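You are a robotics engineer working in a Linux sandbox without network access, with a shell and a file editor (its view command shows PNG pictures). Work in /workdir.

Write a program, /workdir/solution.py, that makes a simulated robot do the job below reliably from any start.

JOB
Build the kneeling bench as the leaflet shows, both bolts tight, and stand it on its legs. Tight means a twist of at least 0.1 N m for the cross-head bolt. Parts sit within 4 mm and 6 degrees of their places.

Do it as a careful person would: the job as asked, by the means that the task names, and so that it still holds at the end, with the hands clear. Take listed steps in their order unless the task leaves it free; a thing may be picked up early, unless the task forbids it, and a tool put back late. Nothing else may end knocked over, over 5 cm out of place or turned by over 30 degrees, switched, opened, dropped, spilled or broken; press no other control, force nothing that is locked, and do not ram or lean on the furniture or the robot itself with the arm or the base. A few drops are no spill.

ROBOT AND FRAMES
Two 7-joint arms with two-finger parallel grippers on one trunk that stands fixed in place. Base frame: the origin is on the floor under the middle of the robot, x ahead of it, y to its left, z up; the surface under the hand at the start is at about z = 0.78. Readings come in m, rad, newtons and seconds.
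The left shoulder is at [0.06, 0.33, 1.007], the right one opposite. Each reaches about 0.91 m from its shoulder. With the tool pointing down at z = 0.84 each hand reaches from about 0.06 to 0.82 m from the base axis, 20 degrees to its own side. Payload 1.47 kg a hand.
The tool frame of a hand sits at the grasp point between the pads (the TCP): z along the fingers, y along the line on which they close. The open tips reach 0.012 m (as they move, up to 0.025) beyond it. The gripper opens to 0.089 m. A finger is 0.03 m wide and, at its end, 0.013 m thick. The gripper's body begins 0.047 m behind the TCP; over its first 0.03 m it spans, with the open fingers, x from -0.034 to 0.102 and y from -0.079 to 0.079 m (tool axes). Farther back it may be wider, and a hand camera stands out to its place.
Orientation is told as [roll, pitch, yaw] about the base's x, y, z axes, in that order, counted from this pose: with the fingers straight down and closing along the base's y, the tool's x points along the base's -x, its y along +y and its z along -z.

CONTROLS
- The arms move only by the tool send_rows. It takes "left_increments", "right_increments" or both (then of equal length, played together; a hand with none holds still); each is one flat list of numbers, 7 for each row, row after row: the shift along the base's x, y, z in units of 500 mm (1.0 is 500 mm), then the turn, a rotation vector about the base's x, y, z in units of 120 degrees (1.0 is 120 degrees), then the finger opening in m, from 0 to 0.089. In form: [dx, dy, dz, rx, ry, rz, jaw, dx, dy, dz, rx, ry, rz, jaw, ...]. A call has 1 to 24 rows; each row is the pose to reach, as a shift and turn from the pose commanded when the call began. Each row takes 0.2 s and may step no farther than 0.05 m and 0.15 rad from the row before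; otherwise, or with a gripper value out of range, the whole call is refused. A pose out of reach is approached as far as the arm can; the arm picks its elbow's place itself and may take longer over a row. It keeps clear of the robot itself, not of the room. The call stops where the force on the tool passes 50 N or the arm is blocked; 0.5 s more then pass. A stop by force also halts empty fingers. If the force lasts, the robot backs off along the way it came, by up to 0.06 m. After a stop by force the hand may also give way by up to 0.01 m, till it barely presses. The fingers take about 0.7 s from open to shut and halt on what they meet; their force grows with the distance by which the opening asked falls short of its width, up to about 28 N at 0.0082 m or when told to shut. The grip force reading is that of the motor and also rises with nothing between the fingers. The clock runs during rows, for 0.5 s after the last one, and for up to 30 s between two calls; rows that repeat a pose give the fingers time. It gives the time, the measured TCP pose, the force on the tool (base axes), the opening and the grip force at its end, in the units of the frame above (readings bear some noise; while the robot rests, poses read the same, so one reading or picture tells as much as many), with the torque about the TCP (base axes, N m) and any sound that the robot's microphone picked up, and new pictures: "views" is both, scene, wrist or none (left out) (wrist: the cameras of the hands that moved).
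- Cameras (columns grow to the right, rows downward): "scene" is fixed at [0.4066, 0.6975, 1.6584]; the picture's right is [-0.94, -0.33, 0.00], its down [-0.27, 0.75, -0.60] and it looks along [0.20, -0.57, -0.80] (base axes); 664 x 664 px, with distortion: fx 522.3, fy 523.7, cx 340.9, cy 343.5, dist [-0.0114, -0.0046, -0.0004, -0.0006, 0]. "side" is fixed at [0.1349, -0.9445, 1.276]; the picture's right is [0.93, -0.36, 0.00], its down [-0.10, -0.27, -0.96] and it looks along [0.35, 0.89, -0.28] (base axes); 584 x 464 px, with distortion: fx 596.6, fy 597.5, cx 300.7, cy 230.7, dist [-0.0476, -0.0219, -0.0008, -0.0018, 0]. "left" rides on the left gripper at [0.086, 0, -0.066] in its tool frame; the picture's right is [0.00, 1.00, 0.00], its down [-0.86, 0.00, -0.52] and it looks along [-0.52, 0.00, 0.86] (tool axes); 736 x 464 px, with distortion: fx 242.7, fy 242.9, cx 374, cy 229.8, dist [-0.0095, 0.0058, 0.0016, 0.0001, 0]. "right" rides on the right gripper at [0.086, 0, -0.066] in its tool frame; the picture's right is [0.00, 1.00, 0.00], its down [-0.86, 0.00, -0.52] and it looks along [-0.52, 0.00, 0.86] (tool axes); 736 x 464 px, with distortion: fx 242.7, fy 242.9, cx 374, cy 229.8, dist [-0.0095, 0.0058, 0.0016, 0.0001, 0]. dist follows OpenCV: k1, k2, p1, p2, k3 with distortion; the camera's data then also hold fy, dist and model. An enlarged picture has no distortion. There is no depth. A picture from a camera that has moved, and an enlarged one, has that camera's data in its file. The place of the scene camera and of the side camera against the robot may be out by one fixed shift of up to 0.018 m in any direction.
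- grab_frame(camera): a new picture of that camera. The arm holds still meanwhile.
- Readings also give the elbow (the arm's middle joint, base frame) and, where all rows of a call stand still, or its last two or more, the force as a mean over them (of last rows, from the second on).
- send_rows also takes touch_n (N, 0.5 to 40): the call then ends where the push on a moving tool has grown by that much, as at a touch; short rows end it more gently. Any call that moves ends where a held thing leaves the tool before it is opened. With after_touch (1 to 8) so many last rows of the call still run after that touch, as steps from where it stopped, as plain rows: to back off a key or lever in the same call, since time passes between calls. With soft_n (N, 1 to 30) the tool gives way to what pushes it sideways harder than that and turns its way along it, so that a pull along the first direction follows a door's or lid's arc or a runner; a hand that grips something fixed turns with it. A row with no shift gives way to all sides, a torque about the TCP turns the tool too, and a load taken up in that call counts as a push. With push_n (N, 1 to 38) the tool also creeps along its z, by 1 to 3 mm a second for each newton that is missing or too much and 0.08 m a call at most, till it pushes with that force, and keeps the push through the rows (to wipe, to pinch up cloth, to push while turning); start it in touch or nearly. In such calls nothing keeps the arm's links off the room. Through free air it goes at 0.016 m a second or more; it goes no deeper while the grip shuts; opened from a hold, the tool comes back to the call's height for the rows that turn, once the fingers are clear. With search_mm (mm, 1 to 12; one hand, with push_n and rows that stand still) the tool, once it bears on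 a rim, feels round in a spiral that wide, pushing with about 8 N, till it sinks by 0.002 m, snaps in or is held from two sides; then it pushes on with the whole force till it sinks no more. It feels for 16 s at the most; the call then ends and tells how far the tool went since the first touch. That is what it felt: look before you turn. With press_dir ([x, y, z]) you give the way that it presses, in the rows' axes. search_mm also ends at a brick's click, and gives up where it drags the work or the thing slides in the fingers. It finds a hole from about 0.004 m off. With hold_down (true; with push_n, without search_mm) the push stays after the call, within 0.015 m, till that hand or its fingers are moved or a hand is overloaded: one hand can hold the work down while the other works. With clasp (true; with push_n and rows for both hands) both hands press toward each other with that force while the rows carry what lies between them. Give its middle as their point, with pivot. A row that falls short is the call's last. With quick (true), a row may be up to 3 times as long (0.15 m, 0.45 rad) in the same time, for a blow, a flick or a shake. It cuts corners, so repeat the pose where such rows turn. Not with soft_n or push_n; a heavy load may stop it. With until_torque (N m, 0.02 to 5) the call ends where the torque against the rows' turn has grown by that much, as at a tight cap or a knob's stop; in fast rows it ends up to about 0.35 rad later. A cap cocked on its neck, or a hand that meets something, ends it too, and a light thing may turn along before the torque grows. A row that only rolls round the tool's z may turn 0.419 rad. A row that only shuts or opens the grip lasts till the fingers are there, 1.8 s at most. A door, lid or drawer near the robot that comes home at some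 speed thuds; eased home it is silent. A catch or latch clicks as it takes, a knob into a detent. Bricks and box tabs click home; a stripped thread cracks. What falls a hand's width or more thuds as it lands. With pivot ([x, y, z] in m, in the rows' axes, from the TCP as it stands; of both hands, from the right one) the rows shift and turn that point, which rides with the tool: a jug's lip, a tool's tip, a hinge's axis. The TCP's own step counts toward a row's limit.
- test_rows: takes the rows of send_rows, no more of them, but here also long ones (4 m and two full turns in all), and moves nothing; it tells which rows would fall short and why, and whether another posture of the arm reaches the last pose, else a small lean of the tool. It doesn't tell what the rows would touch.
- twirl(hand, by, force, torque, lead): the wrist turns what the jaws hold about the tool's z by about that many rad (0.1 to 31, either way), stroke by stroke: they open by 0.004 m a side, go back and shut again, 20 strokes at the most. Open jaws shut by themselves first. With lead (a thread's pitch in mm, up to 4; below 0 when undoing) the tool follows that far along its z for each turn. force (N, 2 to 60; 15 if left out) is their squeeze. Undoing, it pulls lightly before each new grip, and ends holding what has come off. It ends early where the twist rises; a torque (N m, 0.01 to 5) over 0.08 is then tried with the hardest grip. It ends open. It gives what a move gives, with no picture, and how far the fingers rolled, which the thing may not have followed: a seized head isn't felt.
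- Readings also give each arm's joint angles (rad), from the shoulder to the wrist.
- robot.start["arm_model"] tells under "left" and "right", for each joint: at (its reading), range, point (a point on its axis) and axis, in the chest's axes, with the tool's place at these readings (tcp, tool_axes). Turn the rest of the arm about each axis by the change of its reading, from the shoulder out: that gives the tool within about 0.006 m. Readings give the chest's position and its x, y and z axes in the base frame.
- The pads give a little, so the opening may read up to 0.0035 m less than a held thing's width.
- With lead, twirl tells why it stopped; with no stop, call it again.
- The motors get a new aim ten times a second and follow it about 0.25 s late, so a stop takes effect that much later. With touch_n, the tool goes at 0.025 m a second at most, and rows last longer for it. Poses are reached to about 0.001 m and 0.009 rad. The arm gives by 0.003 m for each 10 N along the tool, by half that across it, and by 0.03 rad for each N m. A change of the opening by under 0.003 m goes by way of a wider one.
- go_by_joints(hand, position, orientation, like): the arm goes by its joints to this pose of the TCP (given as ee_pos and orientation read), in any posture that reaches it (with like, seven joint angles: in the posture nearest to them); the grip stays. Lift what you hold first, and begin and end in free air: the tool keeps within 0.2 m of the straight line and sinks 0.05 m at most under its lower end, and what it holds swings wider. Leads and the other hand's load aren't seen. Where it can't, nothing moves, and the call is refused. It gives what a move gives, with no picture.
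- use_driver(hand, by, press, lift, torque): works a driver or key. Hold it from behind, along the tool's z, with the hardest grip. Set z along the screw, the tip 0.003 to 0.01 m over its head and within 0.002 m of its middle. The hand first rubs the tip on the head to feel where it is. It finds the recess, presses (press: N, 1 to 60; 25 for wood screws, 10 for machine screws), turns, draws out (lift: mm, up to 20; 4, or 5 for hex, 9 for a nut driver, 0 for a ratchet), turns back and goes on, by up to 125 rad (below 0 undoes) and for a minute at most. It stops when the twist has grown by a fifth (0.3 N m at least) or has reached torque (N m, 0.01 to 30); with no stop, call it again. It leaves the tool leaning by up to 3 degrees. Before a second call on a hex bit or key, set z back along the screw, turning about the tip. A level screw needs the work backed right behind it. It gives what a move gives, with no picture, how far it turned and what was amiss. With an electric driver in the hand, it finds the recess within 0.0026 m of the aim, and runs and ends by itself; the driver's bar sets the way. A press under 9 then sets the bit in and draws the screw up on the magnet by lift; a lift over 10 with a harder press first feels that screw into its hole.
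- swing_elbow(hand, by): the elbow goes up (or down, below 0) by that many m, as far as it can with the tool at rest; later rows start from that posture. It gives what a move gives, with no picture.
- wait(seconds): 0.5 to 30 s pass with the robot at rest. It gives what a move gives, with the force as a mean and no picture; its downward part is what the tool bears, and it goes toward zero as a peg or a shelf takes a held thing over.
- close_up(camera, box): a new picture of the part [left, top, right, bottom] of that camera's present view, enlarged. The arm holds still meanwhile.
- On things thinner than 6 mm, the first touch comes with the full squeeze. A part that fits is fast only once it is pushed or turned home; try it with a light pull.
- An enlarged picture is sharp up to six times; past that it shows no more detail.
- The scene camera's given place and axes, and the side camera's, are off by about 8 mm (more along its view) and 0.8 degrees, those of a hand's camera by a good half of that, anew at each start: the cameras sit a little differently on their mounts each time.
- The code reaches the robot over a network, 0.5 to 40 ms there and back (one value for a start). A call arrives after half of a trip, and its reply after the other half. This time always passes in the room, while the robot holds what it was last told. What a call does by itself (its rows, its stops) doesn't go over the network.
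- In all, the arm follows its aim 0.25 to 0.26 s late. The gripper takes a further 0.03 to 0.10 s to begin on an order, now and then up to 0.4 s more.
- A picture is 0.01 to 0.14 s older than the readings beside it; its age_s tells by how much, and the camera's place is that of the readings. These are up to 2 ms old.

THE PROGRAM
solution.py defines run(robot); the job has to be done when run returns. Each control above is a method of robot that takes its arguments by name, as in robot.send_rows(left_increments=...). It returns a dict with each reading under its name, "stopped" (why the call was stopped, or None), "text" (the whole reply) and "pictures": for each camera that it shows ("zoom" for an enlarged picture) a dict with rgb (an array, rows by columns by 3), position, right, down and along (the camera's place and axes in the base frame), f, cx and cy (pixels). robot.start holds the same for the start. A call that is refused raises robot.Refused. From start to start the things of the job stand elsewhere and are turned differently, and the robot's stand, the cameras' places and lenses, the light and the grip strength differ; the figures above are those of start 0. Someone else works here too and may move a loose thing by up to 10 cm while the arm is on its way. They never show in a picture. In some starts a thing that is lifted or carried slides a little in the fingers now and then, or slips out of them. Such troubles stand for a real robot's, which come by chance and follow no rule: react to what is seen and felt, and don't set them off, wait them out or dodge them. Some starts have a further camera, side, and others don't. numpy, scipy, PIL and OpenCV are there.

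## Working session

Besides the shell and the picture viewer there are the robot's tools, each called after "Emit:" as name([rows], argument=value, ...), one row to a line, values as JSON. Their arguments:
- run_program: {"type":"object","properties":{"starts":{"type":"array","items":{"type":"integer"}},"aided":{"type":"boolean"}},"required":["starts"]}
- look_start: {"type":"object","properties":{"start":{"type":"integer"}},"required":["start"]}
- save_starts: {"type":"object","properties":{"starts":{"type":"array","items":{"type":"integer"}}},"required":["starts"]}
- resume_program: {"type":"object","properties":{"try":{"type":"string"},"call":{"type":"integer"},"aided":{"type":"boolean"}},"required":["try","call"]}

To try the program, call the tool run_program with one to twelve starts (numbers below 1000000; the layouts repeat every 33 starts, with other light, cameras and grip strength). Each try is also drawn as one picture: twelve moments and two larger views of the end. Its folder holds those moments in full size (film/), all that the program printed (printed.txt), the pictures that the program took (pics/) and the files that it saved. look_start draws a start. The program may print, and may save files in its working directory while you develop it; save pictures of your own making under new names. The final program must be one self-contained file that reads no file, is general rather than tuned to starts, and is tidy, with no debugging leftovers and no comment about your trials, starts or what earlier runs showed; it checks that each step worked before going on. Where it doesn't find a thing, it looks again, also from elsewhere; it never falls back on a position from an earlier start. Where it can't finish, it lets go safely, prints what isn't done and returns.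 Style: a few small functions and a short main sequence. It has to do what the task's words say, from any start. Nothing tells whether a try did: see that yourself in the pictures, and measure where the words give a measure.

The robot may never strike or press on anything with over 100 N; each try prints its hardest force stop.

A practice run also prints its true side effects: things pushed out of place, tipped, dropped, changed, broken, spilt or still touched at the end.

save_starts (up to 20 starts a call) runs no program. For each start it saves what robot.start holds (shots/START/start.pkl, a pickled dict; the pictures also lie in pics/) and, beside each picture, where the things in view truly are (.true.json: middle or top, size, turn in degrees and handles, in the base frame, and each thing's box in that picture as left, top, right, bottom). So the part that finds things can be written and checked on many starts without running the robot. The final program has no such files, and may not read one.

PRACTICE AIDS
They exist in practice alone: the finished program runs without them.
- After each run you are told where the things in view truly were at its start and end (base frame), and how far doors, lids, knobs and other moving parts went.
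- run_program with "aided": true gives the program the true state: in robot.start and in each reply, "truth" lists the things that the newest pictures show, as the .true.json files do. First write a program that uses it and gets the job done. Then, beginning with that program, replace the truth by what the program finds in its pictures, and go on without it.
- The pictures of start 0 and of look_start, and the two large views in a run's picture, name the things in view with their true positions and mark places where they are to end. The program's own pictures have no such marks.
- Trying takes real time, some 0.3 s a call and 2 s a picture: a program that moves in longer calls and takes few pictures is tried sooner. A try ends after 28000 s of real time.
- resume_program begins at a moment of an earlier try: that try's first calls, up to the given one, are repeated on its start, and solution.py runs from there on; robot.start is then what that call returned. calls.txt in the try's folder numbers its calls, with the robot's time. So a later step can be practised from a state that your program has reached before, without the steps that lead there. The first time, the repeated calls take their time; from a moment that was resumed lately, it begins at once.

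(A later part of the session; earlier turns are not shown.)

Emit:
run_program(starts=[0,1,2,5,6,8,14,15], aided=true)

```text
start 0: the program ran to its end; ended at 62 s after 49 calls; force stops 0; side effects: none; picture: runs/007_start0/film.png
truly, at the start (base frame, m): bench seat middle [0.449, 0.1, 0.79], turned -91.0 degrees; bench leg middle [0.668, 0.158, 0.881], turned -73.0 degrees; bench leg middle [0.689, 0.091, 0.881], turned 107.0 degrees; locking bar middle [0.622, 0.421, 0.789], turned -1.0 degrees; cross-head bolt middle [0.708, 0.304, 0.799], turned -24.0 degrees; cross-head bolt middle [0.628, 0.343, 0.799], turned -42.0 degrees; electric cross screwdriver middle [0.438, 0.501, 0.939], turned 11.0 degrees; way bar (green end pushed in: it drives in; red: o middle [0.439, 0.497, 0.888], slid to 0.005 (shut -0.005, open 0.005); cross screwdriver middle [0.52, 0.518, 0.881], turned 11.0 degrees; electric cross screwdriver shaft middle [0.438, 0.502, 0.835], turned to 0.0 degrees (shut 0.0, open 360.0); tool block middle [0.48, 0.51, 0.815], turned 11.0 degrees; leg holder middle [0.686, 0.101, 0.795], turned -73.0 degrees
truly, at the end (base frame, m): bench seat middle [0.449, 0.1, 0.79], turned -91.0 degrees; bench leg middle [0.668, 0.157, 0.881], turned -73.0 degrees; bench leg middle [0.689, 0.091, 0.881], turned 107.0 degrees; locking bar middle [0.622, 0.421, 0.789], turned -1.0 degrees; cross-head bolt middle [0.708, 0.304, 0.799], turned -24.0 degrees; cross-head bolt middle [0.628, 0.343, 0.799], turned -42.0 degrees; leg holder middle [0.686, 0.101, 0.795], turned -73.0 degrees; left prop table drawer middle [0.722, 0.338, 0.663], slid to 0.0 (shut 0.0, open 0.705); rolled green yoga mat middle [0.925, -0.088, 0.841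]; cross screwdriver middle [0.52, 0.518, 0.881], turned 11.0 degrees; leaflet middle [1.073, 0.213, 0.913], turned -93.0 degrees; way bar (green end pushed in: it drives in; red: o middle [0.439, 0.497, 0.888], slid to 0.005 (shut -0.005, open 0.005); electric cross screwdriver middle [0.438, 0.501, 0.939], turned 11.0 degrees; tool block middle [0.48, 0.51, 0.815], turned 11.0 degrees; electric cross screwdriver shaft middle [0.438, 0.502, 0.835], turned to 0.0 degrees (shut 0.0, open 360.0)
truly, parts that move: way bar (green end pushed in: it drives in; red: o slides from -5 (shut) to 5 (open) mm: 5 at the start, 5 to 5 on the way, 5 at the end; electric cross screwdriver shaft turns from 0 (shut) to 360 (open) degrees: 0 at the start, 0 to 0 on the way, 0 at the end; left prop table drawer slides from 0 (shut) to 705 (open) mm: 0 at the start, 0 to 0 on the way, 0 at the end
shut 14.2 0.9292 0.0181 27.9 0.0  | up 14.9 0.9343 0.0181 28.1 -2.3  | up 15.6 0.9416 0.0181 28.2 -1.3  | [(-0.0476, 0)]
up 17.0 0.981 0.0181 28.1 -2.5  | [(-0.048, 0)]
go 18.9 1.0126 0.0181 28.0 -0.9  | go 20.7 0.9797 0.0181 28.1 -1.2  | go 22.5 1.0111 0.0181 27.8 -1.6  | go 24.3 0.9824 0.0181 28.3 -1.6  | [(-0.0554, 1)]
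down 26.5 0.9516 0.0181 28.3 -0.7 stopped in row 8 (left hand): the force on the tool changed by as much as was as | 
shut 29.2 0.93 0.0179 27.8 0.0  | wait 30.3 0.93 0.0179 28.6 0.5  | up 31.0 0.9361 0.0179 27.9 -1.2  | up 31.7 0.9422 0.0179 27.9 -2.3  | [(-0.0482, 0)]
up 33.1 0.9826 0.0179 27.8 -2.0  | [(-0.0486, 0)]
go 35.0 1.0131 0.0179 27.9 -0.9  | go 37.5 0.984 0.0179 28.3 -1.8  | go 39.2 1.0131 0.0179 28.4 -1.3  | go 40.9 0.9829 0.0179 28.0 -1.3  | [(-0.0489, 0)]
down 44.1 0.93 0.0179 28.1 0.6 stopped in row 13 (left hand): the force on the tool changed by as much as was a | 
shut 47.6 0.9287 0.0178 28.5 0.9  | up 48.3 0.9339 0.0178 27.4 -2.7  | up 49.1 0.9402 0.0178 27.8 -1.0  | [(-0.0482, 0)]
up 50.4 0.9811 0.0178 27.5 -1.3  | [(-0.0481, 0)]
go 52.2 1.0103 0.0178 28.0 -2.8  | go 53.9 0.9801 0.0178 28.5 -2.3  | go 55.6 1.0101 0.0178 27.9 -0.9  | go 57.4 0.981 0.0178 28.0 -1.9  | [(-0.048, 0)]
down 60.4 0.9285 0.0178 28.2 -1.2 stopped in row 12 (left hand): the force on the tool changed by as much as was a |

start 1: the program ran to its end; ended at 60 s after 48 calls; force stops 0; side effects: none; picture: runs/007_start1/film.png
truly, at the start (base frame, m): bench seat middle [0.308, -0.177, 0.79], turned -88.0 degrees; bench leg middle [0.516, -0.075, 0.881], turned -91.0 degrees; bench leg middle [0.515, -0.145, 0.881], turned 89.0 degrees; locking bar middle [0.596, 0.088, 0.789], turned -3.0 degrees; cross-head bolt middle [0.438, -0.012, 0.799], turned -157.0 degrees; cross-head bolt middle [0.482, -0.262, 0.799], turned 70.0 degrees; electric cross screwdriver middle [0.352, 0.173, 0.939], turned 0.0 degrees; way bar (green end pushed in: it drives in; red: o middle [0.352, 0.169, 0.888], slid to 0.005 (shut -0.005, open 0.005); cross screwdriver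 middle [0.435, 0.175, 0.881], turned 0.0 degrees; flaxseed eye pillow middle [0.526, -0.625, 0.792]; electric cross screwdriver shaft middle [0.352, 0.174, 0.835], turned to 0.0 degrees (shut 0.0, open 360.0); tool block middle [0.394, 0.174, 0.815], turned 0.0 degrees; rolled green yoga mat middle [0.775, -0.389, 0.841]; leg holder middle [0.515, -0.135, 0.795], turned -91.0 degrees; cork yoga block middle [0.72, -0.65, 0.818], turned -2.0 degrees
truly, at the end (base frame, m): bench seat middle [0.308, -0.177, 0.79], turned -88.0 degrees; bench leg middle [0.516, -0.075, 0.881], turned -91.0 degrees; bench leg middle [0.515, -0.145, 0.881], turned 89.0 degrees; locking bar middle [0.596, 0.088, 0.789], turned -3.0 degrees; cross-head bolt middle [0.438, -0.012, 0.799], turned -157.0 degrees; cross-head bolt middle [0.482, -0.262, 0.799], turned 70.0 degrees; leg holder middle [0.515, -0.135, 0.795], turned -91.0 degrees; rolled green yoga mat middle [0.775, -0.389, 0.841]; electric cross screwdriver middle [0.352, 0.173, 0.939], turned 0.0 degrees; flaxseed eye pillow middle [0.526, -0.625, 0.792]; way bar (green end pushed in: it drives in; red: o middle [0.352, 0.169, 0.888], slid to 0.005 (shut -0.005, open 0.005); cross screwdriver middle [0.435, 0.175, 0.881], turned 0.0 degrees
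truly, parts that move: way bar (green end pushed in: it drives in; red: o slides from -5 (shut) to 5 (open) mm: 5 at the start, 5 to 5 on the way, 5 at the end; electric cross screwdriver shaft turns from 0 (shut) to 360 (open) degrees: 0 at the start, 0 to 0 on the way, 0 at the end
shut 11.5 1.0328 0.0001 21.4 0.7  | up 12.2 1.0391 0.0001 20.6 0.3  | up 12.9 1.045 0.0001 21.0 1.0  | [(-0.164, 0)]
up 14.3 1.085 0.0001 21.0 0.0  | [(-0.204, 0)]
go 16.1 1.1133 0.0001 21.2 0.1  | go 17.8 1.0851 0.0001 21.2 0.0  | go 19.5 1.1152 0.0001 20.9 -0.8  | go 21.2 1.0838 0.0001 21.3 0.3  | [(-0.2028, 0)]
down 23.8 1.0384 0.0001 21.4 -0.5  | 
shut 26.8 1.0682 0.0001 22.2 -0.1  | wait 27.8 1.0682 0.0001 23.2 0.9  | up 28.5 1.0737 0.0001 22.3 -0.4  | up 29.2 1.0793 0.0001 23.1 -0.3  | [(-0.1983, 0)]
up 30.6 1.1185 0.0001 22.8 0.1  | [(-0.2375, 0)]
go 32.4 1.1483 0.0001 23.3 -0.1  | go 34.1 1.1182 0.0001 23.3 0.6  | go 35.8 1.1489 0.0001 23.0 -0.7  | go 37.5 1.1198 0.0001 22.9 -0.2  | [(-0.2388, 0)]
down 41.3 1.0388 0.0001 22.5 -0.1  | 
shut 44.2 1.0681 0.0 22.8 0.2  | up 45.0 1.0731 0.0 22.4 0.1  | up 45.7 1.079 0.0 22.7 -0.4  | [(-0.198, 0)]
up 47.0 1.1138 0.0 22.9 -1.2  | [(-0.2328, 0)]
go 48.8 1.1439 0.0 22.6 0.0  | go 50.5 1.1149 0.0 22.8 -0.2  | go 52.3 1.1419 0.0 22.9 0.2  | go 54.0 1.1134 0.0 22.3 0.0  | [(-0.2324, 0)]
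down 57.8 1.0328 0.0 22.6 -0.4  |

start 2: the program ran to its end; ended at 59 s after 48 calls; force stops 0; side effects: none; picture: runs/007_start2/film.png
truly, at the start (base frame, m): bench seat middle [0.325, 0.024, 0.79], turned -91.0 degrees; bench leg middle [0.51, 0.112, 0.881], turned -84.0 degrees; bench leg middle [0.517, 0.042, 0.881], turned 96.0 degrees; locking bar middle [0.542, 0.278, 0.789], turned -1.0 degrees; cross-head bolt middle [0.568, 0.203, 0.799], turned -15.0 degrees; cross-head bolt middle [0.636, -0.011, 0.799], turned -46.0 degrees; electric cross screwdriver middle [0.364, 0.414, 0.939], turned -23.0 degrees; cross screwdriver middle [0.442, 0.383, 0.881], turned -22.0 degrees; way bar (green end pushed in: it drives in; red: o middle [0.362, 0.41, 0.888], slid to 0.005 (shut -0.005, open 0.005); leg holder middle [0.516, 0.052, 0.795], turned -84.0 degrees; electric cross screwdriver shaft middle [0.364, 0.415, 0.835], turned to 0.0 degrees (shut 0.0, open 360.0); tool block middle [0.403, 0.399, 0.815], turned -22.0 degrees
truly, at the end (base frame, m): bench seat middle [0.325, 0.024, 0.79], turned -91.0 degrees; bench leg middle [0.511, 0.112, 0.881], turned -84.0 degrees; bench leg middle [0.517, 0.042, 0.881], turned 96.0 degrees; locking bar middle [0.542, 0.278, 0.789], turned -1.0 degrees; cross-head bolt middle [0.568, 0.203, 0.799], turned -15.0 degrees; cross-head bolt middle [0.636, -0.011, 0.799], turned -46.0 degrees; leg holder middle [0.516, 0.052, 0.795], turned -84.0 degrees; cross screwdriver middle [0.442, 0.383, 0.881], turned -22.0 degrees; tool block middle [0.403, 0.399, 0.815], turned -22.0 degrees; way bar (green end pushed in: it drives in; red: o middle [0.362, 0.41, 0.888], slid to 0.005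 (shut -0.005, open 0.005); electric cross screwdriver middle [0.364, 0.414, 0.939], turned -23.0 degrees; electric cross screwdriver shaft middle [0.364, 0.415, 0.835], turned to 0.0 degrees (shut 0.0, open 360.0); flaxseed eye pillow middle [0.526, -0.425, 0.792]; rolled green yoga mat middle [0.775, -0.189, 0.841]; leaflet middle [0.943, 0.164, 0.913], turned -96.0 degrees
truly, parts that move: way bar (green end pushed in: it drives in; red: o slides from -5 (shut) to 5 (open) mm: 5 at the start, 5 to 5 on the way, 5 at the end; electric cross screwdriver shaft turns from 0 (shut) to 360 (open) degrees: 0 at the start, 0 to 0 on the way, 0 at the end
shut 12.3 0.93 0.0178 27.8 0.4  | up 13.0 0.9351 0.0178 28.0 -2.4  | up 13.7 0.9415 0.0178 27.5 -1.8  | [(-0.0485, 0)]
up 15.1 0.9828 0.0178 28.2 -1.7  | [(-0.0488, 0)]
go 16.9 1.0119 0.0178 27.8 -1.4  | go 18.6 0.9821 0.0178 28.0 -1.9  | go 20.3 1.0131 0.0178 27.5 -1.7  | go 22.1 0.9817 0.0178 28.4 -2.2  | [(-0.0487, 0)]
down 25.2 0.9298 0.0178 27.8 1.1 stopped in row 13 (left hand): the force on the tool changed by as much as was a | 
shut 27.9 0.93 0.0179 28.2 0.2  | wait 29.0 0.93 0.0179 28.0 -0.3  | up 29.7 0.9352 0.0179 27.7 -1.9  | up 30.4 0.9418 0.0179 27.6 -2.0  | [(-0.0488, 0)]
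up 31.8 0.9817 0.0179 27.7 -3.2  | [(-0.0487, 0)]
go 33.6 1.0114 0.0179 28.2 -1.6  | go 35.4 0.9817 0.0179 27.8 -1.2  | go 37.2 1.0112 0.0179 27.6 -1.7  | go 38.9 0.9819 0.0179 28.2 -1.3  | [(-0.0489, 0)]
down 42.0 0.9298 0.0179 28.1 -2.0 stopped in row 13 (left hand): the force on the tool changed by as much as was a | 
shut 44.6 0.9299 0.0178 27.9 0.1  | up 45.3 0.9352 0.0178 27.8 -1.8  | up 46.1 0.9423 0.0178 27.8 -1.6  | [(-0.0483, 0)]
up 47.4 0.9817 0.0178 27.9 -1.7  | [(-0.0487, 0)]
go 49.2 1.0122 0.0178 28.1 -2.2  | go 50.9 0.982 0.0178 28.4 -2.3  | go 52.7 1.0115 0.0178 28.2 -1.9  | go 54.4 0.9815 0.0178 27.6 -1.7  | [(-0.0485, 0)]
down 57.4 0.9301 0.0178 27.8 -2.1 stopped in row 12 (left hand): the force on the tool changed by as much as was a |

start 5: the program ran to its end; ended at 58 s after 48 calls; force stops 0; side effects: none; picture: runs/007_start5/film.png
truly, at the start (base frame, m): bench seat middle [0.368, 0.051, 0.79], turned -90.0 degrees; bench leg middle [0.595, 0.137, 0.881], turned -87.0 degrees; bench leg middle [0.599, 0.067, 0.881], turned 93.0 degrees; locking bar middle [0.678, 0.356, 0.789], turned 34.0 degrees; cross-head bolt middle [0.474, 0.227, 0.799], turned 85.0 degrees; cross-head bolt middle [0.598, -0.045, 0.799], turned 46.0 degrees; electric cross screwdriver middle [0.34, 0.349, 0.939], turned 35.0 degrees; cross screwdriver middle [0.42, 0.354, 0.881], turned 2.0 degrees; way bar (green end pushed in: it drives in; red: o middle [0.341, 0.346, 0.888], slid to 0.005 (shut -0.005, open 0.005); electric cross screwdriver shaft middle [0.337, 0.35, 0.835], turned to 0.7 degrees (shut 0.0, open 360.0); tool block middle [0.379, 0.352, 0.815], turned 2.0 degrees; flaxseed eye pillow middle [0.576, -0.425, 0.792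]; leg holder middle [0.598, 0.077, 0.795], turned -87.0 degrees
truly, at the end (base frame, m): bench seat middle [0.368, 0.051, 0.79], turned -90.0 degrees; bench leg middle [0.595, 0.137, 0.881], turned -87.0 degrees; bench leg middle [0.599, 0.067, 0.881], turned 93.0 degrees; locking bar middle [0.678, 0.356, 0.789], turned 34.0 degrees; cross-head bolt middle [0.474, 0.227, 0.799], turned 85.0 degrees; cross-head bolt middle [0.598, -0.045, 0.799], turned 46.0 degrees; leg holder middle [0.598, 0.077, 0.795], turned -87.0 degrees; cross screwdriver middle [0.42, 0.354, 0.881], turned 2.0 degrees; left prop table drawer middle [0.622, 0.238, 0.663], slid to 0.0 (shut 0.0, open 0.705); tool block middle [0.379, 0.352, 0.815], turned 2.0 degrees; way bar (green end pushed in: it drives in; red: o middle [0.341, 0.346, 0.888], slid to 0.005 (shut -0.005, open 0.005); electric cross screwdriver middle [0.34, 0.349, 0.939], turned 35.0 degrees; electric cross screwdriver shaft middle [0.337, 0.35, 0.835], turned to 0.7 degrees (shut 0.0, open 360.0); leaflet middle [0.979, 0.178, 0.913], turned -94.0 degrees; rolled green yoga mat middle [0.825, -0.188, 0.841]; flaxseed eye pillow middle [0.576, -0.425, 0.792]
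truly, parts that move: way bar (green end pushed in: it drives in; red: o slides from -5 (shut) to 5 (open) mm: 5 at the start, 5 to 5 on the way, 5 at the end; electric cross screwdriver shaft turns from 0 (shut) to 360 (open) degrees: 0.7 at the start, 0.7 to 0.7 on the way, 0.7 at the end; left prop table drawer slides from 0 (shut) to 705 (open) mm: 0 at the start, 0 to 0 on the way, 0 at the end
shut 10.9 0.9319 0.0181 28.2 0.7  | up 11.7 0.9364 0.0181 28.0 -1.9  | up 12.4 0.9425 0.0181 27.3 -2.0  | [(-0.0505, 0)]
up 13.7 0.9821 0.0181 28.2 -1.7  | [(-0.0511, 0)]
go 15.5 1.0115 0.0181 27.4 -2.3  | go 17.3 0.9817 0.0181 28.2 -2.8  | go 19.2 1.0129 0.0181 27.3 -2.6  | go 20.9 0.9815 0.0181 27.7 -2.1  | [(-0.0505, 0)]
down 23.8 0.9317 0.0181 28.2 -1.6 stopped in row 12 (left hand): the force on the tool changed by as much as was a | 
shut 26.6 0.9294 0.0181 28.7 -0.1  | wait 27.6 0.9294 0.0181 27.9 0.2  | up 28.3 0.9351 0.0181 28.1 -2.9  | up 29.0 0.9429 0.0181 28.0 -2.6  | [(-0.0489, 0)]
up 30.3 0.982 0.0181 27.4 -1.7  | [(-0.049, 0)]
go 32.2 1.0122 0.0181 27.9 -1.3  | go 33.9 0.983 0.0181 27.6 -1.2  | go 35.6 1.0116 0.0181 28.1 -3.1  | go 37.4 0.9828 0.0181 28.1 -1.7  | [(-0.0488, 0)]
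down 40.5 0.9297 0.0181 28.3 0.5 stopped in row 13 (left hand): the force on the tool changed by as much as was a | 
shut 43.5 0.9298 0.0179 27.7 -0.4  | up 44.2 0.9356 0.0179 28.0 -1.4  | up 44.9 0.9413 0.0179 28.2 -1.9  | [(-0.0483, 0)]
up 46.2 0.9828 0.0179 27.9 -2.0  | [(-0.0488, 0)]
go 48.1 1.0122 0.0179 28.2 -1.2  | go 49.9 0.9823 0.0179 28.0 -1.4  | go 51.7 1.0123 0.0179 28.5 -1.9  | go 53.4 0.9814 0.0179 27.4 -2.1  | [(-0.0484, 0)]
down 56.4 0.9298 0.0179 27.8 -1.2 stopped in row 12 (left hand): the force on the tool changed by as much as was a |

start 6: the program ran to its end; ended at 61 s after 48 calls; force stops 0; side effects: none; picture: runs/007_start6/film.png
truly, at the start (base frame, m): bench seat middle [0.366, 0.062, 0.79], turned -93.0 degrees; bench leg middle [0.576, 0.197, 0.881], turned -85.0 degrees; bench leg middle [0.582, 0.127, 0.881], turned 95.0 degrees; locking bar middle [0.634, 0.339, 0.789], turned 1.0 degrees; cross-head bolt middle [0.508, 0.0, 0.799], turned 33.0 degrees; cross-head bolt middle [0.651, 0.294, 0.799], turned 29.0 degrees; electric cross screwdriver middle [0.36, 0.415, 0.939], turned 1.0 degrees; cross screwdriver middle [0.443, 0.417, 0.881], turned 1.0 degrees; way bar (green end pushed in: it drives in; red: o middle [0.36, 0.411, 0.888], slid to 0.005 (shut -0.005, open 0.005); electric cross screwdriver shaft middle [0.359, 0.416, 0.835], turned to 0.0 degrees (shut 0.0, open 360.0); tool block middle [0.402, 0.417, 0.815], turned 1.0 degrees; leg holder middle [0.581, 0.137, 0.795], turned -85.0 degrees
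truly, at the end (base frame, m): bench seat middle [0.366, 0.062, 0.79], turned -93.0 degrees; bench leg middle [0.576, 0.197, 0.881], turned -85.0 degrees; bench leg middle [0.582, 0.127, 0.881], turned 95.0 degrees; locking bar middle [0.634, 0.339, 0.789], turned 1.0 degrees; cross-head bolt middle [0.508, 0.0, 0.799], turned 33.0 degrees; cross-head bolt middle [0.651, 0.294, 0.799], turned 29.0 degrees; leg holder middle [0.581, 0.137, 0.795], turned -85.0 degrees; cross screwdriver middle [0.443, 0.417, 0.881], turned 1.0 degrees; left prop table drawer middle [0.622, 0.288, 0.663], slid to 0.0 (shut 0.0, open 0.705); tool block middle [0.402, 0.417, 0.815], turned 1.0 degrees; way bar (green end pushed in: it drives in; red: o middle [0.36, 0.411, 0.888], slid to 0.005 (shut -0.005, open 0.005); electric cross screwdriver middle [0.36, 0.415, 0.939], turned 1.0 degrees; electric cross screwdriver shaft middle [0.359, 0.416, 0.835], turned to 0.0 degrees (shut 0.0, open 360.0); leaflet middle [0.964, 0.233, 0.913], turned -97.0 degrees; rolled green yoga mat middle [0.825, -0.139, 0.841]; flaxseed eye pillow middle [0.576, -0.375, 0.792]
truly, parts that move: way bar (green end pushed in: it drives in; red: o slides from -5 (shut) to 5 (open) mm: 5 at the start, 5 to 5 on the way, 5 at the end; electric cross screwdriver shaft turns from 0 (shut) to 360 (open) degrees: 0 at the start, 0 to 0 on the way, 0 at the end; left prop table drawer slides from 0 (shut) to 705 (open) mm: 0 at the start, 0 to 0 on the way, 0 at the end
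shut 14.4 0.931 0.0179 27.6 2.6  | up 15.2 0.9344 0.0179 27.3 -2.5  | up 15.9 0.941 0.0179 28.1 -0.9  | [(-0.05, 0)]
up 17.3 0.9807 0.0179 28.4 -1.4  | [(-0.0497, 0)]
go 19.2 1.0115 0.0179 27.9 -2.5  | go 20.9 0.981 0.0179 27.6 -2.3  | go 22.8 1.0117 0.0179 28.1 -1.8  | go 24.5 0.9807 0.0179 27.6 -1.8  | [(-0.0497, 0)]
down 27.0 0.9437 0.0179 27.8 -1.5 stopped in row 9 (left hand): the force on the tool changed by as much as was as | 
shut 29.7 0.9314 0.0181 27.4 0.4  | wait 30.8 0.9314 0.0181 27.6 0.2  | up 31.6 0.9373 0.0181 28.0 -1.2  | up 32.4 0.9432 0.0181 27.6 -2.3  | [(-0.0502, 0)]
up 33.7 0.9828 0.0181 28.1 -2.4  | [(-0.0508, 0)]
go 35.5 1.0132 0.0181 27.9 -1.3  | go 37.2 0.9838 0.0181 27.8 -1.7  | go 39.1 1.0146 0.0181 27.4 -1.4  | go 40.8 0.983 0.0181 28.0 -1.2  | [(-0.051, 0)]
down 43.2 0.946 0.0181 28.1 -1.6 stopped in row 9 (left hand): the force on the tool changed by as much as was as | 
shut 46.0 0.9299 0.0181 27.2 -0.1  | up 46.8 0.9355 0.0181 27.6 -1.9  | up 47.5 0.9418 0.0181 28.3 -0.9  | [(-0.0488, 0)]
up 48.8 0.9824 0.0181 27.5 -1.3  | [(-0.0484, 0)]
go 50.6 1.0119 0.0181 28.1 -2.6  | go 52.3 0.9824 0.0181 28.1 -1.1  | go 54.1 1.012 0.0181 27.8 -1.4  | go 55.8 0.983 0.0181 28.0 -1.5  | [(-0.049, 0)]
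down 58.8 0.9302 0.0181 27.4 -1.4 stopped in row 12 (left hand): the force on the tool changed by as much as was a |

start 8: the program ran to its end; ended at 59 s after 48 calls; force stops 0; side effects: none; picture: runs/007_start8/film.png
truly, at the start (base frame, m): bench seat middle [0.339, 0.015, 0.79], turned -87.0 degrees; bench leg middle [0.539, 0.069, 0.881], turned -90.0 degrees; bench leg middle [0.539, -0.001, 0.881], turned 90.0 degrees; locking bar middle [0.549, 0.302, 0.789], turned 0.0 degrees; cross-head bolt middle [0.524, 0.221, 0.799], turned -69.0 degrees; cross-head bolt middle [0.648, 0.176, 0.799], turned -46.0 degrees; electric cross screwdriver middle [0.338, 0.408, 0.939], turned -14.0 degrees; cross screwdriver middle [0.419, 0.388, 0.881], turned -14.0 degrees; way bar (green end pushed in: it drives in; red: o middle [0.336, 0.403, 0.888], slid to 0.005 (shut -0.005, open 0.005); electric cross screwdriver shaft middle [0.338, 0.408, 0.835], turned to 0.0 degrees (shut 0.0, open 360.0); tool block middle [0.379, 0.398, 0.815], turned -14.0 degrees; leg holder middle [0.539, 0.009, 0.795], turned -90.0 degrees
truly, at the end (base frame, m): bench seat middle [0.339, 0.015, 0.79], turned -87.0 degrees; bench leg middle [0.54, 0.068, 0.881], turned -90.0 degrees; bench leg middle [0.539, -0.001, 0.881], turned 90.0 degrees; locking bar middle [0.549, 0.302, 0.789], turned 0.0 degrees; cross-head bolt middle [0.524, 0.221, 0.799], turned -69.0 degrees; cross-head bolt middle [0.648, 0.176, 0.799], turned -46.0 degrees; leg holder middle [0.539, 0.009, 0.795], turned -90.0 degrees; cross screwdriver middle [0.419, 0.388, 0.881], turned -14.0 degrees; rolled green yoga mat middle [0.775, -0.189, 0.841]; tool block middle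 [0.379, 0.398, 0.815], turned -14.0 degrees; leaflet middle [0.915, 0.18, 0.913], turned -85.0 degrees; way bar (green end pushed in: it drives in; red: o middle [0.336, 0.403, 0.888], slid to 0.005 (shut -0.005, open 0.005); electric cross screwdriver middle [0.338, 0.408, 0.939], turned -14.0 degrees; flaxseed eye pillow middle [0.526, -0.425, 0.792]; electric cross screwdriver shaft middle [0.338, 0.408, 0.835], turned to 0.0 degrees (shut 0.0, open 360.0)
truly, parts that move: way bar (green end pushed in: it drives in; red: o slides from -5 (shut) to 5 (open) mm: 5 at the start, 5 to 5 on the way, 5 at the end; electric cross screwdriver shaft turns from 0 (shut) to 360 (open) degrees: 0 at the start, 0 to 0 on the way, 0 at the end
shut 12.3 0.9301 0.0181 27.9 0.1  | up 13.1 0.935 0.0181 27.7 -2.7  | up 13.8 0.9414 0.0181 27.5 -2.1  | [(-0.0494, 0)]
up 15.1 0.9812 0.0181 28.6 -1.3  | [(-0.0492, 0)]
go 16.9 1.0115 0.0181 27.9 -1.4  | go 18.6 0.9824 0.0181 27.0 -1.8  | go 20.3 1.0118 0.0181 27.8 -2.4  | go 22.0 0.9814 0.0181 28.2 -2.1  | [(-0.0594, 1)]
down 24.6 0.9416 0.0181 27.7 0.6 stopped in row 10 (left hand): the force on the tool changed by as much as was a | 
shut 27.3 0.9307 0.0182 27.8 0.0  | wait 28.3 0.9307 0.0182 28.6 -0.7  | up 29.1 0.9352 0.0182 27.6 -1.7  | up 29.8 0.9426 0.0182 27.7 -2.0  | [(-0.0496, 0)]
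up 31.1 0.9818 0.0182 27.8 -1.4  | [(-0.0498, 0)]
go 33.0 1.0116 0.0182 28.0 -1.3  | go 34.7 0.9818 0.0182 28.4 -2.2  | go 36.6 1.012 0.0182 28.0 -3.2  | go 38.3 0.9834 0.0182 27.9 -1.9  | [(-0.0494, 0)]
down 41.3 0.9306 0.0182 27.9 -1.1 stopped in row 12 (left hand): the force on the tool changed by as much as was a | 
shut 44.2 0.9299 0.0181 28.4 0.3  | up 45.0 0.9359 0.0181 28.4 -1.4  | up 45.7 0.9417 0.0181 28.2 -1.7  | [(-0.0487, 0)]
up 47.0 0.9826 0.0181 28.0 -1.2  | [(-0.0486, 0)]
go 48.8 1.0121 0.0181 27.8 -1.7  | go 50.5 0.9827 0.0181 27.7 -2.2  | go 52.2 1.0116 0.0181 28.2 -2.2  | go 54.0 0.982 0.0181 27.9 -1.5  | [(-0.049, 0)]
down 57.0 0.9302 0.0181 28.1 -2.4 stopped in row 12 (left hand): the force on the tool changed by as much as was a |

start 14: the program ran to its end; ended at 59 s after 48 calls; force stops 0; side effects: none; picture: runs/007_start14/film.png
truly, at the start (base frame, m): bench seat middle [0.37, -0.056, 0.79], turned -91.0 degrees; bench leg middle [0.586, 0.064, 0.881], turned -85.0 degrees; bench leg middle [0.593, -0.006, 0.881], turned 95.0 degrees; locking bar middle [0.604, 0.235, 0.789], turned 1.0 degrees; cross-head bolt middle [0.479, 0.122, 0.799], turned -173.0 degrees; cross-head bolt middle [0.537, 0.177, 0.799], turned 57.0 degrees; cross screwdriver middle [0.408, 0.329, 0.881], turned -28.0 degrees; electric cross screwdriver middle [0.334, 0.365, 0.939], turned -26.0 degrees; way bar (green end pushed in: it drives in; red: o middle [0.332, 0.362, 0.888], slid to 0.005 (shut -0.005, open 0.005); tool block middle [0.372, 0.348, 0.815], turned -28.0 degrees; electric cross screwdriver shaft middle [0.334, 0.368, 0.835], turned to 0.0 degrees (shut 0.0, open 360.0); flaxseed eye pillow middle [0.576,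 -0.475, 0.792]; leg holder middle [0.592, 0.004, 0.795], turned -85.0 degrees; cork yoga block middle [0.77, -0.5, 0.818], turned -2.0 degrees
truly, at the end (base frame, m): bench seat middle [0.37, -0.056, 0.79], turned -91.0 degrees; bench leg middle [0.587, 0.064, 0.881], turned -85.0 degrees; bench leg middle [0.593, -0.006, 0.881], turned 95.0 degrees; locking bar middle [0.604, 0.235, 0.789], turned 1.0 degrees; cross-head bolt middle [0.479, 0.122, 0.799], turned -173.0 degrees; cross-head bolt middle [0.537, 0.177, 0.799], turned 57.0 degrees; leg holder middle [0.592, 0.004, 0.795], turned -85.0 degrees; cross screwdriver middle [0.408, 0.329, 0.881], turned -28.0 degrees; tool block middle [0.372, 0.348, 0.815], turned -28.0 degrees; leaflet middle [0.961, 0.137, 0.913], turned -81.0 degrees; electric cross screwdriver middle [0.334, 0.365, 0.939], turned -26.0 degrees; way bar (green end pushed in: it drives in; red: o middle [0.332, 0.362, 0.888], slid to 0.005 (shut -0.005, open 0.005); rolled green yoga mat middle [0.825, -0.238, 0.841]; electric cross screwdriver shaft middle [0.334, 0.368, 0.835], turned to 0.0 degrees (shut 0.0, open 360.0); flaxseed eye pillow middle [0.576, -0.475, 0.792]
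truly, parts that move: way bar (green end pushed in: it drives in; red: o slides from -5 (shut) to 5 (open) mm: 5 at the start, 5 to 5 on the way, 5 at the end; electric cross screwdriver shaft turns from 0 (shut) to 360 (open) degrees: 0 at the start, 0 to 0 on the way, 0 at the end
shut 12.5 0.9301 0.0177 27.6 -0.1  | up 13.2 0.9355 0.0177 28.2 -1.5  | up 13.9 0.942 0.0177 26.8 -1.4  | [(-0.049, 0)]
up 15.3 0.9819 0.0177 27.8 -3.3  | [(-0.0489, 0)]
go 17.0 1.011 0.0177 28.0 -2.0  | go 18.8 0.9823 0.0177 28.2 -0.6  | go 20.5 1.0123 0.0177 27.2 -1.7  | go 22.3 0.9815 0.0177 28.1 -2.3  | [(-0.0495, 0)]
down 25.3 0.9303 0.0177 28.3 -0.9 stopped in row 12 (left hand): the force on the tool changed by as much as was a | 
shut 28.0 0.9299 0.018 28.3 0.2  | wait 29.0 0.9299 0.018 27.9 0.6  | up 29.7 0.9349 0.018 27.7 -1.7  | up 30.4 0.9407 0.018 27.0 -1.6  | [(-0.0487, 0)]
up 31.8 0.9823 0.018 27.5 -1.5  | [(-0.0493, 0)]
go 33.5 1.0104 0.018 28.4 -1.9  | go 35.2 0.9815 0.018 27.4 -1.4  | go 37.0 1.0097 0.018 28.1 -1.4  | go 38.7 0.9816 0.018 28.1 -0.8  | [(-0.0486, 0)]
down 41.7 0.9298 0.018 27.6 -0.4 stopped in row 13 (left hand): the force on the tool changed by as much as was a | 
shut 44.5 0.9302 0.0178 28.4 0.2  | up 45.2 0.9357 0.0178 28.0 -2.0  | up 45.9 0.9434 0.0178 27.8 -2.1  | [(-0.0494, 0)]
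up 47.3 0.9836 0.0178 27.2 -1.2  | [(-0.0486, 0)]
go 49.0 1.0115 0.0178 27.5 -2.5  | go 50.7 0.982 0.0178 27.7 -1.7  | go 52.5 1.0119 0.0178 28.7 -2.3  | go 54.3 0.9814 0.0178 27.5 -1.6  | [(-0.0484, 0)]
down 57.3 0.93 0.0178 27.3 -1.7 stopped in row 12 (left hand): the force on the tool changed by as much as was a |

start 15: the program ran to its end; ended at 58 s after 48 calls; force stops 0; side effects: none; picture: runs/007_start15/film.png
truly, at the start (base frame, m): bench seat middle [0.327, 0.023, 0.79], turned -84.0 degrees; bench leg middle [0.547, 0.189, 0.881], turned -96.0 degrees; bench leg middle [0.54, 0.119, 0.881], turned 84.0 degrees; locking bar middle [0.554, 0.279, 0.789], turned 0.0 degrees; cross-head bolt middle [0.597, -0.029, 0.799], turned 71.0 degrees; cross-head bolt middle [0.622, 0.328, 0.799], turned 121.0 degrees; electric cross screwdriver middle [0.372, 0.378, 0.939], turned 34.0 degrees; way bar (green end pushed in: it drives in; red: o middle [0.375, 0.374, 0.888], slid to 0.005 (shut -0.005, open 0.005); cross screwdriver middle [0.441, 0.426, 0.881], turned 34.0 degrees; electric cross screwdriver shaft middle [0.372, 0.378, 0.835], turned to 0.0 degrees (shut 0.0, open 360.0); tool block middle [0.407, 0.403, 0.815], turned 34.0 degrees; leg holder middle [0.541, 0.129, 0.795], turned -96.0 degrees; flaxseed eye pillow middle [0.526, -0.425, 0.792]; rolled green yoga mat middle [0.775, -0.188, 0.841]
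truly, at the end (base frame, m): bench seat middle [0.327, 0.023, 0.79], turned -84.0 degrees; bench leg middle [0.548, 0.189, 0.881], turned -96.0 degrees; bench leg middle [0.54, 0.119, 0.881], turned 84.0 degrees; locking bar middle [0.554, 0.279, 0.789], turned 0.0 degrees; cross-head bolt middle [0.597, -0.029, 0.799], turned 71.0 degrees; cross-head bolt middle [0.622, 0.328, 0.799], turned 121.0 degrees; leg holder middle [0.541, 0.129, 0.795], turned -96.0 degrees; way bar (green end pushed in: it drives in; red: o middle [0.375, 0.374, 0.888], slid to 0.005 (shut -0.005, open 0.005); electric cross screwdriver middle [0.372, 0.378, 0.939], turned 34.0 degrees; cross screwdriver middle [0.441, 0.426, 0.881], turned 34.0 degrees; left prop table drawer middle [0.572, 0.238, 0.663], slid to 0.0 (shut 0.0, open 0.705); electric cross screwdriver shaft middle [0.372, 0.378, 0.835], turned to 0.0 degrees (shut 0.0, open 360.0); tool block middle [0.407, 0.403, 0.815], turned 34.0 degrees; leaflet middle [0.878, 0.25, 0.913], turned -96.0 degrees; flaxseed eye pillow middle [0.526, -0.425, 0.792]; rolled green yoga mat middle [0.775, -0.188, 0.841]
truly, parts that move: way bar (green end pushed in: it drives in; red: o slides from -5 (shut) to 5 (open) mm: 5 at the start, 5 to 5 on the way, 5 at the end; electric cross screwdriver shaft turns from 0 (shut) to 360 (open) degrees: 0 at the start, 0 to 0 on the way, 0 at the end; left prop table drawer slides from 0 (shut) to 705 (open) mm: 0 at the start, 0 to 0 on the way, 0 at the end
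shut 11.4 0.9305 0.018 24.5 -0.5  | up 12.2 0.935 0.018 24.7 -1.9  | up 12.9 0.9423 0.018 24.3 -1.2  | [(-0.0493, 0)]
up 14.3 0.9819 0.018 24.8 -2.1  | [(-0.0489, 0)]
go 16.0 1.0123 0.018 25.2 -1.8  | go 17.9 0.9813 0.018 24.9 -2.3  | go 19.6 1.0115 0.018 24.2 -1.9  | go 21.5 0.9817 0.018 25.0 -2.3  | [(-0.0497, 0)]
down 24.0 0.9445 0.018 25.3 -1.6 stopped in row 10 (left hand): the force on the tool changed by as much as was a | 
shut 26.8 0.9298 0.018 24.5 1.2  | wait 27.8 0.9298 0.018 24.8 0.1  | up 28.7 0.9357 0.018 24.8 -1.9  | up 29.4 0.9423 0.018 24.8 -1.2  | [(-0.0493, 0)]
up 30.8 0.9813 0.018 24.8 -2.0  | [(-0.0483, 0)]
go 32.5 1.0116 0.018 24.9 -2.0  | go 34.3 0.983 0.018 24.9 -1.8  | go 36.0 1.0123 0.018 25.1 -2.8  | go 37.7 0.9823 0.018 24.6 -0.5  | [(-0.0483, 0)]
down 40.8 0.9298 0.018 24.7 -0.6 stopped in row 13 (left hand): the force on the tool changed by as much as was a | 
shut 43.6 0.9299 0.018 25.0 -0.4  | up 44.3 0.9354 0.018 24.9 -1.1  | up 45.0 0.9423 0.018 24.9 -1.4  | [(-0.0493, 0)]
up 46.4 0.9826 0.018 25.1 -1.5  | [(-0.0486, 0)]
go 48.2 1.0121 0.018 25.2 -2.0  | go 49.9 0.9814 0.018 25.1 -1.5  | go 51.6 1.0119 0.018 24.5 -2.3  | go 53.4 0.9817 0.018 24.6 -1.1  | [(-0.0487, 0)]
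down 56.5 0.93 0.018 24.8 -2.3 stopped in row 13 (left hand): the force on the tool changed by as much as was a |
```

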